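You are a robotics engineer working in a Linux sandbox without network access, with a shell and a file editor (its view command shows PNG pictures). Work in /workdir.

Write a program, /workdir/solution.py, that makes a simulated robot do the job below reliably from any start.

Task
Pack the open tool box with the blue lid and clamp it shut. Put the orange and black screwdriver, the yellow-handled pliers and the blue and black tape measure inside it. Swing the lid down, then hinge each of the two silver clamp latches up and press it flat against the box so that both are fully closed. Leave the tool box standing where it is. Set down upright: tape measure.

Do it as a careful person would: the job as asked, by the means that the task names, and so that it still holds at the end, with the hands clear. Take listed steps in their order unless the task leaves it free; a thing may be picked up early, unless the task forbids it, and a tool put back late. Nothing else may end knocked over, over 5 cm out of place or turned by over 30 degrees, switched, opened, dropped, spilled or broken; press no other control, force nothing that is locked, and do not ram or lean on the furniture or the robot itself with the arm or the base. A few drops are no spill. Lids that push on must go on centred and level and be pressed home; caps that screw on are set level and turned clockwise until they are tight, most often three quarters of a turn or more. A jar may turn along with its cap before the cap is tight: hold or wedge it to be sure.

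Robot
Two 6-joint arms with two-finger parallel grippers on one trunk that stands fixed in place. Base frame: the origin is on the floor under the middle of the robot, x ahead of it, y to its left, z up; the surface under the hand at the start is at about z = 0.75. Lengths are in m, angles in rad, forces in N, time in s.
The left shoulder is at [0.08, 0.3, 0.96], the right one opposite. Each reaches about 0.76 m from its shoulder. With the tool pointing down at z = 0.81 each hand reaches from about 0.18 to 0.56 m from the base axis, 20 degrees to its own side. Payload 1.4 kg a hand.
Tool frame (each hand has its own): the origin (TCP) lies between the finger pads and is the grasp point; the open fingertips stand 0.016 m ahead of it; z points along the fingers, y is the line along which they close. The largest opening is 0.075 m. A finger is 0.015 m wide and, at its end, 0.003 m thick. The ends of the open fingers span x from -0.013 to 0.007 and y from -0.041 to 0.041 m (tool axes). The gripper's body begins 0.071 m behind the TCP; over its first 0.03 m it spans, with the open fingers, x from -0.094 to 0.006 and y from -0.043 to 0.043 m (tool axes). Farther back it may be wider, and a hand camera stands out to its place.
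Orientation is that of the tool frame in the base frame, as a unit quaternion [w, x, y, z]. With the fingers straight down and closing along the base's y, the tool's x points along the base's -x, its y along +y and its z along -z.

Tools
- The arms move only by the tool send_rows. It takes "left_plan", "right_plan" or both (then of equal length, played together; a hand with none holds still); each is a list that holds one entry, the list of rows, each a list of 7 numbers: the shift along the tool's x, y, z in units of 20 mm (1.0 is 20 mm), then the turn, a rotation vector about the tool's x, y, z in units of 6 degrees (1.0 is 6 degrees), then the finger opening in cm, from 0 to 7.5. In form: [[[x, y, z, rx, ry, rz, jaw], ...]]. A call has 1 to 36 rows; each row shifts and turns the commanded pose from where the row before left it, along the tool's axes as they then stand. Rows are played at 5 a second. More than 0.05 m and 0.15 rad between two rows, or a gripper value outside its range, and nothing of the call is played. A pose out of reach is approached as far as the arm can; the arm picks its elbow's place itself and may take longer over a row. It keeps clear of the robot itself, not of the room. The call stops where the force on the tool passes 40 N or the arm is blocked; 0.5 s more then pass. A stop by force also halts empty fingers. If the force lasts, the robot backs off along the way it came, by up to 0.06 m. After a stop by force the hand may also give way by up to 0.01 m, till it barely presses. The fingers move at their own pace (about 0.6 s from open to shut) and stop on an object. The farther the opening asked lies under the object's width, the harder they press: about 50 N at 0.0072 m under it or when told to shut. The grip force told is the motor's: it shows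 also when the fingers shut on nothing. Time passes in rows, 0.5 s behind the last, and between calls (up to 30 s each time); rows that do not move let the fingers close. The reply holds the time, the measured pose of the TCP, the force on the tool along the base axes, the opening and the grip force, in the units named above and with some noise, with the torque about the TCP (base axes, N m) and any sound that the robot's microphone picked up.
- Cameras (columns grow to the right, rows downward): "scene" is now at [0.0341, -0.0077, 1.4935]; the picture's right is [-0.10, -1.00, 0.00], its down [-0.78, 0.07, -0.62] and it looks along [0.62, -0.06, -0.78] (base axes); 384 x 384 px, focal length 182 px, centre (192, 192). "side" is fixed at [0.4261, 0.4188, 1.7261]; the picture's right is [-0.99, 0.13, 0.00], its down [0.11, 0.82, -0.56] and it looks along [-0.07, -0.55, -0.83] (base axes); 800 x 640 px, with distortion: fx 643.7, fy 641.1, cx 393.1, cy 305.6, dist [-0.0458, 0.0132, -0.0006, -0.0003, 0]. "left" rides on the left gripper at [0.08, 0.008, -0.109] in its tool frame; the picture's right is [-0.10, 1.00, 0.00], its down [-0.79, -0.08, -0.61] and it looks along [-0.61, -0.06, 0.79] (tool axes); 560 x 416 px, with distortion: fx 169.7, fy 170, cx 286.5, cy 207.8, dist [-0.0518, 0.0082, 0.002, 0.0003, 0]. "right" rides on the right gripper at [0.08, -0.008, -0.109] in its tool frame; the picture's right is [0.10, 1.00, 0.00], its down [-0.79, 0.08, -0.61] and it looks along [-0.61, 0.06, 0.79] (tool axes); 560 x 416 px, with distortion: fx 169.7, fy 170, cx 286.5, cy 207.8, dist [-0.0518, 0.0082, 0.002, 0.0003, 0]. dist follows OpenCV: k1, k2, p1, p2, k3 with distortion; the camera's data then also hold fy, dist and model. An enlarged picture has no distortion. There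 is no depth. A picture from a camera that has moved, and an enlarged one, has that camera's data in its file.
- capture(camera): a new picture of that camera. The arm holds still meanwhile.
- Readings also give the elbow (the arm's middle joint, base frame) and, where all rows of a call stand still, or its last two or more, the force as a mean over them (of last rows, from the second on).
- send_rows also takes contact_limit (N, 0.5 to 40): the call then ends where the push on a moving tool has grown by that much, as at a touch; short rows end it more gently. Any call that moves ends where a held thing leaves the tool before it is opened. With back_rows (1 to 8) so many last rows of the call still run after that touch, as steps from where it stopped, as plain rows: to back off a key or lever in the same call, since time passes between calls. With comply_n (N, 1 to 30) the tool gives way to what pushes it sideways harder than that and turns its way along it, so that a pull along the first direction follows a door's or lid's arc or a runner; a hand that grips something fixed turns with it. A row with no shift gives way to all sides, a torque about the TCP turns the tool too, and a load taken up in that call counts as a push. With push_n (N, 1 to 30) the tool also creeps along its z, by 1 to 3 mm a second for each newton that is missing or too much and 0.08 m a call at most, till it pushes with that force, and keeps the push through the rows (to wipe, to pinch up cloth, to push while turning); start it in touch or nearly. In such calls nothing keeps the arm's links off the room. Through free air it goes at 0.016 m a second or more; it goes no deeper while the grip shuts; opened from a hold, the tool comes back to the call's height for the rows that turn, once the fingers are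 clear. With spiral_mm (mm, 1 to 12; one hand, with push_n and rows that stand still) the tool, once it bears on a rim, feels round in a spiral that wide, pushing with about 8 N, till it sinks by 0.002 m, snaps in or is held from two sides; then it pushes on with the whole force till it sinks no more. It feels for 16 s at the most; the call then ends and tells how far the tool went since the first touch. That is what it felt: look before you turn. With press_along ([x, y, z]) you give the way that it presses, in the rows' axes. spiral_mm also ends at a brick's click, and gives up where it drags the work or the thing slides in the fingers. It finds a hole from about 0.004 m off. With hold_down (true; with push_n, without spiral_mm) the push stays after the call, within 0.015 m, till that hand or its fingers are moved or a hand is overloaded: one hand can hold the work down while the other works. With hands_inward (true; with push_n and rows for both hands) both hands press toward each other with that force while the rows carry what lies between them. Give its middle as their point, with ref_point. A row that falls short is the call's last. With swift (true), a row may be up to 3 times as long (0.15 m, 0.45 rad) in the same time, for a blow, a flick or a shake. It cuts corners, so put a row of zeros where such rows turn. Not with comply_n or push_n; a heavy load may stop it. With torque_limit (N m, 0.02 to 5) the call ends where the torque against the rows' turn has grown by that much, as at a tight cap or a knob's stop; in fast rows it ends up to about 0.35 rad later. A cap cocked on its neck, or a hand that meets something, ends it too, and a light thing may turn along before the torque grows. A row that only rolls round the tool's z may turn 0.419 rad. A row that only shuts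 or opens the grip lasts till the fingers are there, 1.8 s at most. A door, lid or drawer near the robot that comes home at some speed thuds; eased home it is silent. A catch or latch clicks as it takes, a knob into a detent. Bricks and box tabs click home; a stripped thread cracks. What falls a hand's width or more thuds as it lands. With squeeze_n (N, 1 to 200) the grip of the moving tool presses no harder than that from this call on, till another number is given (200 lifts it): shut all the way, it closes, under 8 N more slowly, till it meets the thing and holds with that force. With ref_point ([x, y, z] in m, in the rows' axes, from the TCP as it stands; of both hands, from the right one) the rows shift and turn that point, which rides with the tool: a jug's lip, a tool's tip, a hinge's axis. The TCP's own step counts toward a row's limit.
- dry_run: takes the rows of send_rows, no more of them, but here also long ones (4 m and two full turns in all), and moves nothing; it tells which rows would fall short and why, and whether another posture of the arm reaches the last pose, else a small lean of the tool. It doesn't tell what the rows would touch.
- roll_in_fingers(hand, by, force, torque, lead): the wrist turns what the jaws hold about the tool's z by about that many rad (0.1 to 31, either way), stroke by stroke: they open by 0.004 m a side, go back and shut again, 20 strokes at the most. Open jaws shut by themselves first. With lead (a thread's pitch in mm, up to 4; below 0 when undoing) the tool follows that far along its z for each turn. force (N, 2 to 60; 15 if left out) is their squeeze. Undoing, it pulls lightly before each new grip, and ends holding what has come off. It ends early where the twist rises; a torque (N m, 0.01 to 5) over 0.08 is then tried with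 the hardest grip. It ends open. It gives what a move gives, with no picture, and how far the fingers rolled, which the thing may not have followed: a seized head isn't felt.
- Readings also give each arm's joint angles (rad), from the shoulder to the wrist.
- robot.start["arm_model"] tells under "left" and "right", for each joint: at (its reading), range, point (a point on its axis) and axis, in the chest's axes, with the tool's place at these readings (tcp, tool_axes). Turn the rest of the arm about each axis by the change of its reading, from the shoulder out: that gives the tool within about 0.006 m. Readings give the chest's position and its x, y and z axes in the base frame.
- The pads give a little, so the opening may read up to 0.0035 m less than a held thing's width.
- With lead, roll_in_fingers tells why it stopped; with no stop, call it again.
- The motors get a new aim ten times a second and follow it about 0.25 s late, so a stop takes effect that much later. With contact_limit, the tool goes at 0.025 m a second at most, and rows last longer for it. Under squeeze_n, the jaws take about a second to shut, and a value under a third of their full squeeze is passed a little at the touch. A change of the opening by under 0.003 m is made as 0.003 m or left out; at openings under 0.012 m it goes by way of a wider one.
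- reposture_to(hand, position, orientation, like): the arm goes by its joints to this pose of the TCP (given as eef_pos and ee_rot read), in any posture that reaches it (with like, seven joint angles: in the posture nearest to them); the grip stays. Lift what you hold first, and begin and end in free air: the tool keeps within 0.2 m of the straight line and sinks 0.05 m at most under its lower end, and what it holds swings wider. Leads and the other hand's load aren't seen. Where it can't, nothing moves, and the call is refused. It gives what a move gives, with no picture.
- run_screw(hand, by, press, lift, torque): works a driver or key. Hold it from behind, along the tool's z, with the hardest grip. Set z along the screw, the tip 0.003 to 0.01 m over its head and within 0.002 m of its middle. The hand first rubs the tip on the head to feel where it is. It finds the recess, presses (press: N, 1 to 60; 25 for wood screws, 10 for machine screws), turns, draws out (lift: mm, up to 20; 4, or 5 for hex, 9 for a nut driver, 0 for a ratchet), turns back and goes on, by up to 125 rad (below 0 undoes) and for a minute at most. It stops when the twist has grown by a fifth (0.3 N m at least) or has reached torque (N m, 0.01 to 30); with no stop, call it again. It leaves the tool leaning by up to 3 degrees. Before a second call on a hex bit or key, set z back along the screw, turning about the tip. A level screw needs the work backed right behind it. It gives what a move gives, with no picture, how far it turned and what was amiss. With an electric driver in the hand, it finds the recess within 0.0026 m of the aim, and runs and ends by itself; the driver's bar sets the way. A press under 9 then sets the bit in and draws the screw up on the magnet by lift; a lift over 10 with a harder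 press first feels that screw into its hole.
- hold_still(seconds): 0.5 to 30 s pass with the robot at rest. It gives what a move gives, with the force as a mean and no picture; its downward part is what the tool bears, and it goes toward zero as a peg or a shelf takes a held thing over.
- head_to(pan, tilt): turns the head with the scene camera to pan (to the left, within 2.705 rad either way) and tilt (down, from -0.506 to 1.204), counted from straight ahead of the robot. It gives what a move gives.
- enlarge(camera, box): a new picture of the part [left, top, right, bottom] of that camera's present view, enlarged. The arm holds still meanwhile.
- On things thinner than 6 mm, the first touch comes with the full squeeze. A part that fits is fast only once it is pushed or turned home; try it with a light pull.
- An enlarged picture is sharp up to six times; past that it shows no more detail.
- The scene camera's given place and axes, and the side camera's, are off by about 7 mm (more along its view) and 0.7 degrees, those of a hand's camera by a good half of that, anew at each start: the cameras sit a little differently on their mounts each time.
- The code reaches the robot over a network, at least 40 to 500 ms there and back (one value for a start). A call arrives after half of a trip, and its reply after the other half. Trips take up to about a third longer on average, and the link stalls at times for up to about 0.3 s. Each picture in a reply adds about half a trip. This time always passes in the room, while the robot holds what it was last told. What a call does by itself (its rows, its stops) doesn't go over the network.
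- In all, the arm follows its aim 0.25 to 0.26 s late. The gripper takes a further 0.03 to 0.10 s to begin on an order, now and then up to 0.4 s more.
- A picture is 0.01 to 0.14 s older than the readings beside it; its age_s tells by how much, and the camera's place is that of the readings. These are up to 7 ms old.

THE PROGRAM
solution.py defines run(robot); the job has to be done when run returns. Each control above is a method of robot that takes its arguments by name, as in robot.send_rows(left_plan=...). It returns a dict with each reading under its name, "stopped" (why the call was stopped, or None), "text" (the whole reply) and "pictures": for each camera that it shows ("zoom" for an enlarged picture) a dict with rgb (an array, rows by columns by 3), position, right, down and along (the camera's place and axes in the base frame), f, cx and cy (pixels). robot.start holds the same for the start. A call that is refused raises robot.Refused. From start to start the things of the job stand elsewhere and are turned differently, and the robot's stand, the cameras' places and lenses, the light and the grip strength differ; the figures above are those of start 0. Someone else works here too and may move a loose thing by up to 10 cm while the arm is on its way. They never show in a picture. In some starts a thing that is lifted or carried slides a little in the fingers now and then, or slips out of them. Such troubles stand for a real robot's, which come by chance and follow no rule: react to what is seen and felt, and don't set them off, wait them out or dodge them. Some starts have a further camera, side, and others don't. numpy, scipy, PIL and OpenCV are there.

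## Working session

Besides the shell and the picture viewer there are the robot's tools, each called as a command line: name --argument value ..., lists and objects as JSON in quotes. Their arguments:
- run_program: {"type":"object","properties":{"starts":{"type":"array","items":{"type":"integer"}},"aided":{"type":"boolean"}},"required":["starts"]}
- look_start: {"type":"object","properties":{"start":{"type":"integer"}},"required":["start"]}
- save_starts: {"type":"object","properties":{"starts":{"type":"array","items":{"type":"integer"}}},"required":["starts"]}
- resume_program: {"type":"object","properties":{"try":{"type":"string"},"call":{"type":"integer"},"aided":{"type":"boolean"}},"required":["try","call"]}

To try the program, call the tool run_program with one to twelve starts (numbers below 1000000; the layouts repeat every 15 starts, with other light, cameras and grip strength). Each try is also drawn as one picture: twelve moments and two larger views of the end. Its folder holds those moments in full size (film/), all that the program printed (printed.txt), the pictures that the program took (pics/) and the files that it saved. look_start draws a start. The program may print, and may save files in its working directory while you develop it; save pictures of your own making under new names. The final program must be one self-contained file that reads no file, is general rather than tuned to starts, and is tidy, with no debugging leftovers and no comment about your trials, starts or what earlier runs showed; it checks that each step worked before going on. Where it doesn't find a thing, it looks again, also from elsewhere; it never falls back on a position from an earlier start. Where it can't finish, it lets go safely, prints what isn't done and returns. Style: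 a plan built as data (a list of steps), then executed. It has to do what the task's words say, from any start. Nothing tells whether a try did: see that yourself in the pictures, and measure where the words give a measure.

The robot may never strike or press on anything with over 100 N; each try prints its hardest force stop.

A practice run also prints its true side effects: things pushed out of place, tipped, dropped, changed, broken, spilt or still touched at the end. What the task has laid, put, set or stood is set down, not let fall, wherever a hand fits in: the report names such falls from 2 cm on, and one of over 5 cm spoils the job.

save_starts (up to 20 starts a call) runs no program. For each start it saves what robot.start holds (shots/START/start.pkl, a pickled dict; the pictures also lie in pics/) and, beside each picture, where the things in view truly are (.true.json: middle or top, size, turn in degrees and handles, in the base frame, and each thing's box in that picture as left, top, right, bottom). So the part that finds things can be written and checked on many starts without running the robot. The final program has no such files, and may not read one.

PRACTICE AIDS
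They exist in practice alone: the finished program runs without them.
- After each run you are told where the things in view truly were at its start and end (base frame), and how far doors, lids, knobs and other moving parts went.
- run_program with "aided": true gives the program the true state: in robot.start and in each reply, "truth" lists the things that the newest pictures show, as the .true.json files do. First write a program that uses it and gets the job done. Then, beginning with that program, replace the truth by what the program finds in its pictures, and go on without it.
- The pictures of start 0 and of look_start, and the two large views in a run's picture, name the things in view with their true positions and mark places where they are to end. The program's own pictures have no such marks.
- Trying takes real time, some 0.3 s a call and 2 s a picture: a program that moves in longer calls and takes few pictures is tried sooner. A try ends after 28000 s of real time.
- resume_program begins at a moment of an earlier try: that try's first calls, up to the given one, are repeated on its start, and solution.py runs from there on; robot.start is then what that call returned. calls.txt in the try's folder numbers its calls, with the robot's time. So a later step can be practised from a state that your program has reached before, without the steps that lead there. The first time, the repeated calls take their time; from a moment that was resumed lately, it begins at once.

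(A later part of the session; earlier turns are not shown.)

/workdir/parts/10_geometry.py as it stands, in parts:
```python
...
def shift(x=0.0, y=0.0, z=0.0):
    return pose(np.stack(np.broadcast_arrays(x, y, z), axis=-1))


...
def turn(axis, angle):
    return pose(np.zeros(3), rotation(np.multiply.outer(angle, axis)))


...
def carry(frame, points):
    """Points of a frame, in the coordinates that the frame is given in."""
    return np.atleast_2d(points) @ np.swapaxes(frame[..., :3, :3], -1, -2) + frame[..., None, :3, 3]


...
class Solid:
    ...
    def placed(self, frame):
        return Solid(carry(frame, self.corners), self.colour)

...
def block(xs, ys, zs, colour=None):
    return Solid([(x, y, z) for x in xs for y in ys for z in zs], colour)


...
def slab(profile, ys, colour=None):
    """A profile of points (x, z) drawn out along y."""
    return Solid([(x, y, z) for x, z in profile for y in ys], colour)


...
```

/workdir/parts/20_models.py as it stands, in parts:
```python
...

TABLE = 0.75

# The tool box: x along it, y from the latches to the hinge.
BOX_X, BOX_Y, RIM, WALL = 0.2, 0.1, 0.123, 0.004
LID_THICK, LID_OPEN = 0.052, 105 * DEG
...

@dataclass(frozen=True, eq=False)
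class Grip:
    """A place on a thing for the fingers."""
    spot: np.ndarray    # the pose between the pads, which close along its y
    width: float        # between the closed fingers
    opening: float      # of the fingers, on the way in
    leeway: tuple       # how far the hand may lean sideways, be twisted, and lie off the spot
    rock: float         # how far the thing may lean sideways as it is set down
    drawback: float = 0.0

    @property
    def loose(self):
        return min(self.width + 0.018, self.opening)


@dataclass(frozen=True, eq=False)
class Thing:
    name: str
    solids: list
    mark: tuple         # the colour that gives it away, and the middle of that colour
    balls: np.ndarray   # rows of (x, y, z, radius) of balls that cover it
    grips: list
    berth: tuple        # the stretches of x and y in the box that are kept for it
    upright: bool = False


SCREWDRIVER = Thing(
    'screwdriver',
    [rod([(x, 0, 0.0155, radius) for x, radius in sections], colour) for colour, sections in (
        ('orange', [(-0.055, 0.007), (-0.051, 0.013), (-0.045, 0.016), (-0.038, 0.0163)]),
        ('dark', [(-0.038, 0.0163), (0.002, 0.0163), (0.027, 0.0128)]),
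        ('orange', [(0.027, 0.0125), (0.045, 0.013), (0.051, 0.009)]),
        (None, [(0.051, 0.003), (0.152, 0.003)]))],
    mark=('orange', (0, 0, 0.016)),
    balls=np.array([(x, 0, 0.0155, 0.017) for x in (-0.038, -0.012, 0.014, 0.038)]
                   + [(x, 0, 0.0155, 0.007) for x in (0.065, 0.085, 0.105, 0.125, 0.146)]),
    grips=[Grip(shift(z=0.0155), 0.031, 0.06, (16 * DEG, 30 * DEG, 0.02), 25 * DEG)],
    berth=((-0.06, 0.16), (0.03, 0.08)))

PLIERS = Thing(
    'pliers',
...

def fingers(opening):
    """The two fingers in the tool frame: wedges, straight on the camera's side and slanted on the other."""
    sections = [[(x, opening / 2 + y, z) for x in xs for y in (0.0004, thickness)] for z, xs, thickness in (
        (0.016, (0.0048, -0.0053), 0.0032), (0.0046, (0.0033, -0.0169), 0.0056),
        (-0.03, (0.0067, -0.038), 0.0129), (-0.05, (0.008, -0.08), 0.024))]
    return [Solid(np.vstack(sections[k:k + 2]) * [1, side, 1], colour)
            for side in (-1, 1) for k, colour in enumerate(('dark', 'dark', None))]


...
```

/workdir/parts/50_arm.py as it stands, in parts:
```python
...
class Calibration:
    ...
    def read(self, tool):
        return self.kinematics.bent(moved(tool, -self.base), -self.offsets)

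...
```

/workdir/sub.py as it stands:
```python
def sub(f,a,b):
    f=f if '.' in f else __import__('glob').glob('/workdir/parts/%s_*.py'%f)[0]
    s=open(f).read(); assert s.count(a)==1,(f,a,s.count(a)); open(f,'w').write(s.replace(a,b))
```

View /workdir/v/a.png

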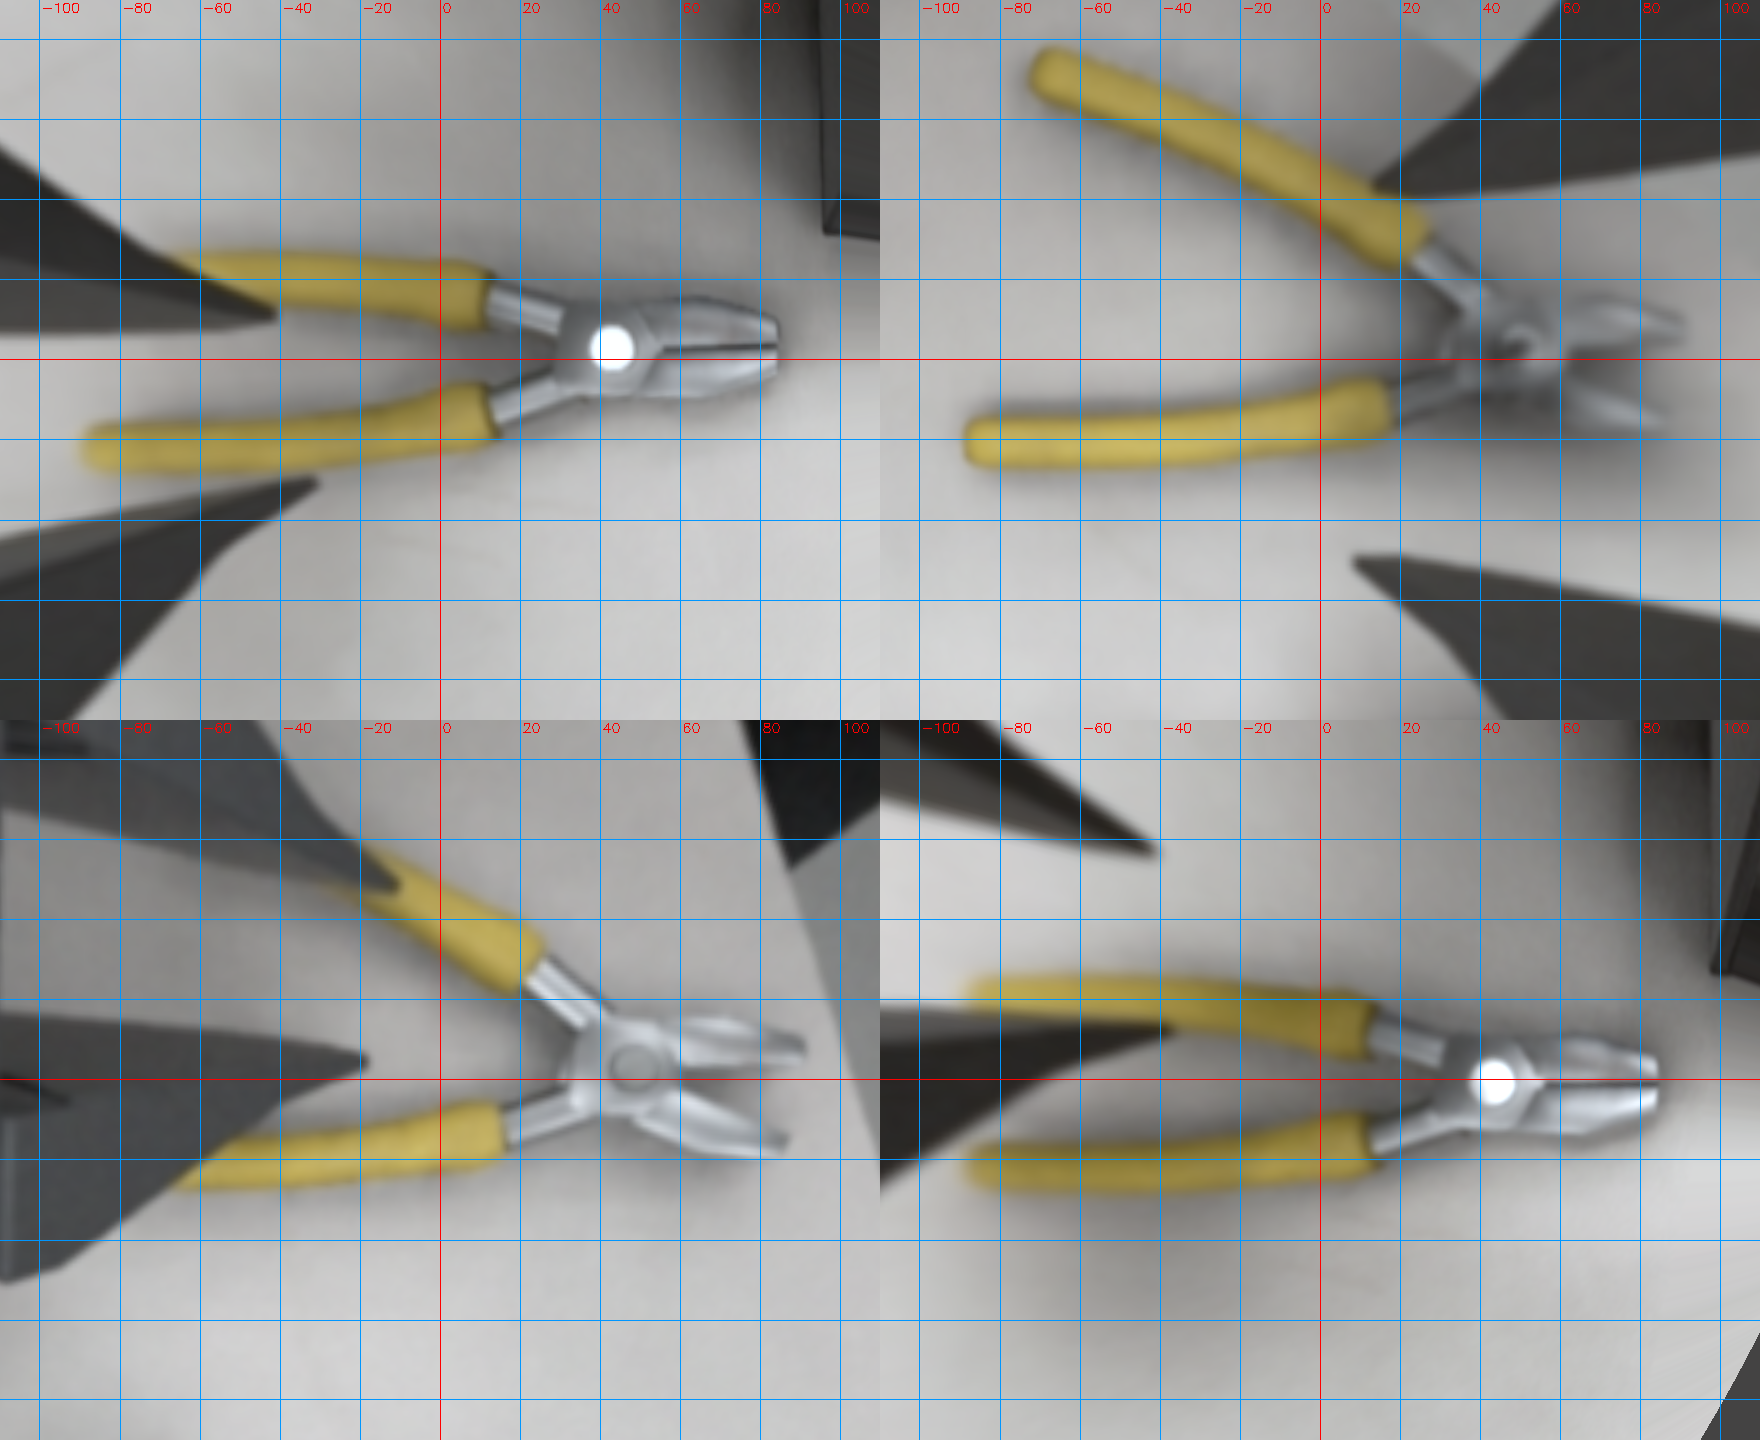

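```bash
cd /workdir && cp -r parts /workdir/src/parts_v1 && python3 - <<'E'
s=open('parts/20_models.py').read()
a=s.index("@dataclass(frozen=True, eq=False)\nclass Grip:"); b=s.index("def fingers(opening):")
new='''@dataclass(frozen=True, eq=False)
class Grip:
    """A place on a thing for the fingers, and what holding it there makes of the thing."""
    spot: np.ndarray    # the pose between the fingertips, which close along its y
    seat: np.ndarray    # the same on the thing as it is held
    outcome: int        # which of its shapes the thing has when held
    width: float        # between the closed fingers
    opening: float      # of the fingers, on the way in
    leeway: tuple       # how far the hand may lean sideways, be twisted, and lie off the spot
    rock: float         # how far the thing may lean sideways as it is set down
    drawback: float = 0.0

    @property
    def loose(self):
        return min(self.width + 0.018, self.opening)


@dataclass(frozen=True, eq=False)
class Shape:
    """One way in which a thing can lie."""
    solids: list
    balls: np.ndarray   # rows of (x, y, z, radius) of balls that cover it
    grips: list
    upright: bool = False


@dataclass(frozen=True, eq=False)
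class Thing:
    name: str
    shapes: list        # the first is the one that it is packed in
    mark: tuple         # the colour that gives it away, and the middle of that colour
    berth: tuple        # the stretches of x and y in the box that are kept for it


def screwdriver():
    solids = [rod([(x, 0, 0.0155, radius) for x, radius in sections], colour) for colour, sections in (
        ('orange', [(-0.055, 0.007), (-0.051, 0.013), (-0.045, 0.016), (-0.038, 0.0163)]),
        ('dark', [(-0.038, 0.0163), (0.002, 0.0163), (0.027, 0.0128)]),
        ('orange', [(0.027, 0.0125), (0.045, 0.013), (0.051, 0.009)]),
        (None, [(0.051, 0.003), (0.152, 0.003)]))]
    balls = np.array([(x, 0, 0.0155, 0.017) for x in (-0.038, -0.012, 0.014, 0.038)]
                     + [(x, 0, 0.0155, 0.007) for x in (0.065, 0.085, 0.105, 0.125, 0.146)])
    handle = shift(z=0.0155)
    return Shape(solids, balls, [Grip(handle, handle, 0, 0.032, 0.06, (16 * DEG, 30 * DEG, 0.02), 25 * DEG)])


def pliers(gape):
    """Pliers that stand open by an angle. Held by both handles they shut; held by one they may fall open."""
    def half(side, angle):
        return shift(0.044) @ turn(Z, -side * angle / 2) @ shift(-0.044)

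    solids, balls, grips = [], [], []
    for side in (-1, 1):
        frame = half(side, gape)
        parts = [rod([(x, side * y, 0.008, radius) for x, y, radius in sections], 'yellow') for sections in (
            [(-0.088, 0.0215, 0.0045), (-0.084, 0.0217, 0.006), (-0.04, 0.021, 0.0063)],
            [(-0.04, 0.021, 0.0063), (-0.01, 0.0175, 0.0065), (0.013, 0.0135, 0.007)])]
        solids += [part.placed(frame) for part in parts + [block((0.016, 0.085), (-0.011, 0.011), (0.002, 0.013))]]
        cover = np.array([(x, side * 0.019, 0.008, 0.009) for x in (-0.08, -0.06, -0.04, -0.02, 0)]
                         + [(x, -side * 0.003, 0.008, 0.011) for x in (0.03, 0.053, 0.075)])
        balls.append(np.column_stack([carry(frame, cover[:, :3]), cover[:, 3]]))
        handle = shift(-0.015, side * 0.018, 0.008) @ turn(Z, -side * 6.5 * DEG)
        grips.append(Grip(frame @ handle, half(side, FULL_GAPE) @ handle, -1, 0.014, 0.028,
                          (20 * DEG, 10 * DEG, 0.006), 14 * DEG, drawback=0.4))
    x, y, z = carry(half(1, gape), [0.003, 0.0225, 0.008])[0]
    both = Grip(shift(x, 0, z), shift(0.003, 0, z), 0, 0.046, min(2 * y + 0.023, WIDE), (4 * DEG, 8 * DEG, 0.002), 14 * DEG)
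    return Shape(solids, np.vstack(balls), [both] + grips)


def tape_measure():
    solids = [slab([(-0.033, 0), (0.035, 0), (0.036, 0.02), *arc(0, 0.033, 0.035, 0, 180)], (-0.0145, 0.0145), 'dark'),
              slab(arc(0, 0.033, 0.0265), (-0.0155, -0.0145), 'azure'),
              slab(arc(0, 0.033, 0.0265), (0.0145, 0.0155), 'azure'),
              rod([(0.035, 0, 0, 0.0095), (0.039, 0, 0, 0.008)], 'azure').placed(shift(z=0.033) @ turn(Y, -54 * DEG))]
    balls = np.array([(x, 0, z, 0.022) for x in (-0.018, 0.018) for z in (0.016, 0.044)])
    sides = shift(z=0.036)
    return Shape(solids, balls, [Grip(sides, sides, 0, 0.033, WIDE, (20 * DEG, 0, 0.006), 4 * DEG)], upright=True)


THINGS = (
    Thing('screwdriver', [screwdriver()], ('orange', (0, 0, 0.016)), ((-0.06, 0.16), (0.03, 0.08))),
    Thing('pliers', [pliers(gape) for gape in np.linspace(0, FULL_GAPE, 7)], ('yellow', (-0.038, 0, 0.008)),
          ((-0.06, 0.14), (-0.07, 0.0))),
    Thing('tape measure', [tape_measure()], ('azure', (0, 0, 0.04)), ((-0.19, -0.085), (-0.055, 0.035))))


'''
s=s[:a]+new+s[b:]
s=s.replace("TABLE = 0.75\n","TABLE = 0.75\nWIDE = 0.075\nFULL_GAPE = 25 * DEG\n")
open('parts/20_models.py','w').write(s)
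E
python3 - <<'E'
import sys; sys.path.insert(0,'/workdir')
from sub import sub
sub('40',"WIDE = 0.075\n","")
E
cat /workdir/shots/0/pics/*scene.true.json 2>/dev/null | head -c 2500
```

```text
{"time_s": 0.0, "things": [{"name": "cross screwdriver", "centre": [0.247, -0.177, 0.765], "size": [0.204, 0.034, 0.031], "yaw": -135.0, "tilt": 0, "foot_top_z": [0.75, 0.781], "handles": [[0.287, -0.137, 0.765]], "box": [205, 243, 248, 277]}, {"name": "tool box", "top": [0.552, -0.198, 0.754], "size": [0.376, 0.18], "yaw": -45.0}, {"name": "pliers", "centre": [0.524, 0.111, 0.758], "size": [0.173, 0.04, 0.016], "yaw": -135.0, "tilt": 1, "foot_top_z": [0.748, 0.767], "handles": [[0.558, 0.134, 0.757]], "box": [140, 202, 170, 218]}, {"name": "tape measure", "centre": [0.389, -0.035, 0.783], "size": [0.072, 0.032, 0.067], "yaw": -135.0, "tilt": 1, "foot_top_z": [0.75, 0.817], "box": [179, 222, 196, 240]}, {"name": "tool box lid", "centre": [0.671, -0.078, 0.965], "handles": [[0.666, -0.083, 1.076]], "moves": "turns", "axis": [-0.71, 0.71, 0.0], "pivot": [0.624, -0.126, 0.874], "now": 105.0, "shut_open": [0.0, 105.0], "box": [148, 112, 225, 200]}, {"name": "left tool box latch", "centre": [0.377, -0.214, 0.832], "handles": [[0.364, -0.227, 0.824]], "moves": "turns", "axis": [0.71, -0.71, 0.0], "pivot": [0.398, -0.193, 0.841], "now": 90.0, "shut_open": [0.0, 90.0], "box": [222, 216, 239, 229]}, {"name": "right tool box latch", "centre": [0.535, -0.373, 0.832], "handles": [[0.522, -0.386, 0.824]], "moves": "turns", "axis": [0.71, -0.71, 0.0], "pivot": [0.556, -0.351, 0.841], "now": 90.0, "shut_open": [0.0, 90.0]}, {"name": "tool box", "centre": [0.548, -0.201, 0.811], "size": [0.4, 0.209, 0.123], "yaw": -45.0, "tilt": 0, "foot_top_z": [0.75, 0.873], "box": [174, 153, 255, 241]}, {"name":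 "test lamp switch", "centre": [0.428, -0.585, 0.779], "handles": [[0.441, -0.584, 0.779]], "moves": "turns", "axis": [-0.12, 0.99, 0.0], "pivot": [0.428, -0.585, 0.778], "now": 7.0, "shut_open": [-7.0, 7.0]}, {"name": "violet test lamp", "centre": [0.46, -0.582, 0.792], "size": [0.072, 0.122, 0.083], "yaw": 97.0, "tilt": 0, "foot_top_z": [0.75, 0.833], "box": [287, 188, 303, 220]}, {"name": "violet test lamp cord", "centre": [0.18, -0.65, 0.756], "corners": [[0.409, -0.549, 0.76], [0.409, -0.549, 0.76], [-0.007, -0.771, 0.774], [-0.007, -0.771, 0.781]], "top_z": 0.795, "box": [298, 216, 384, 296]}]}
```

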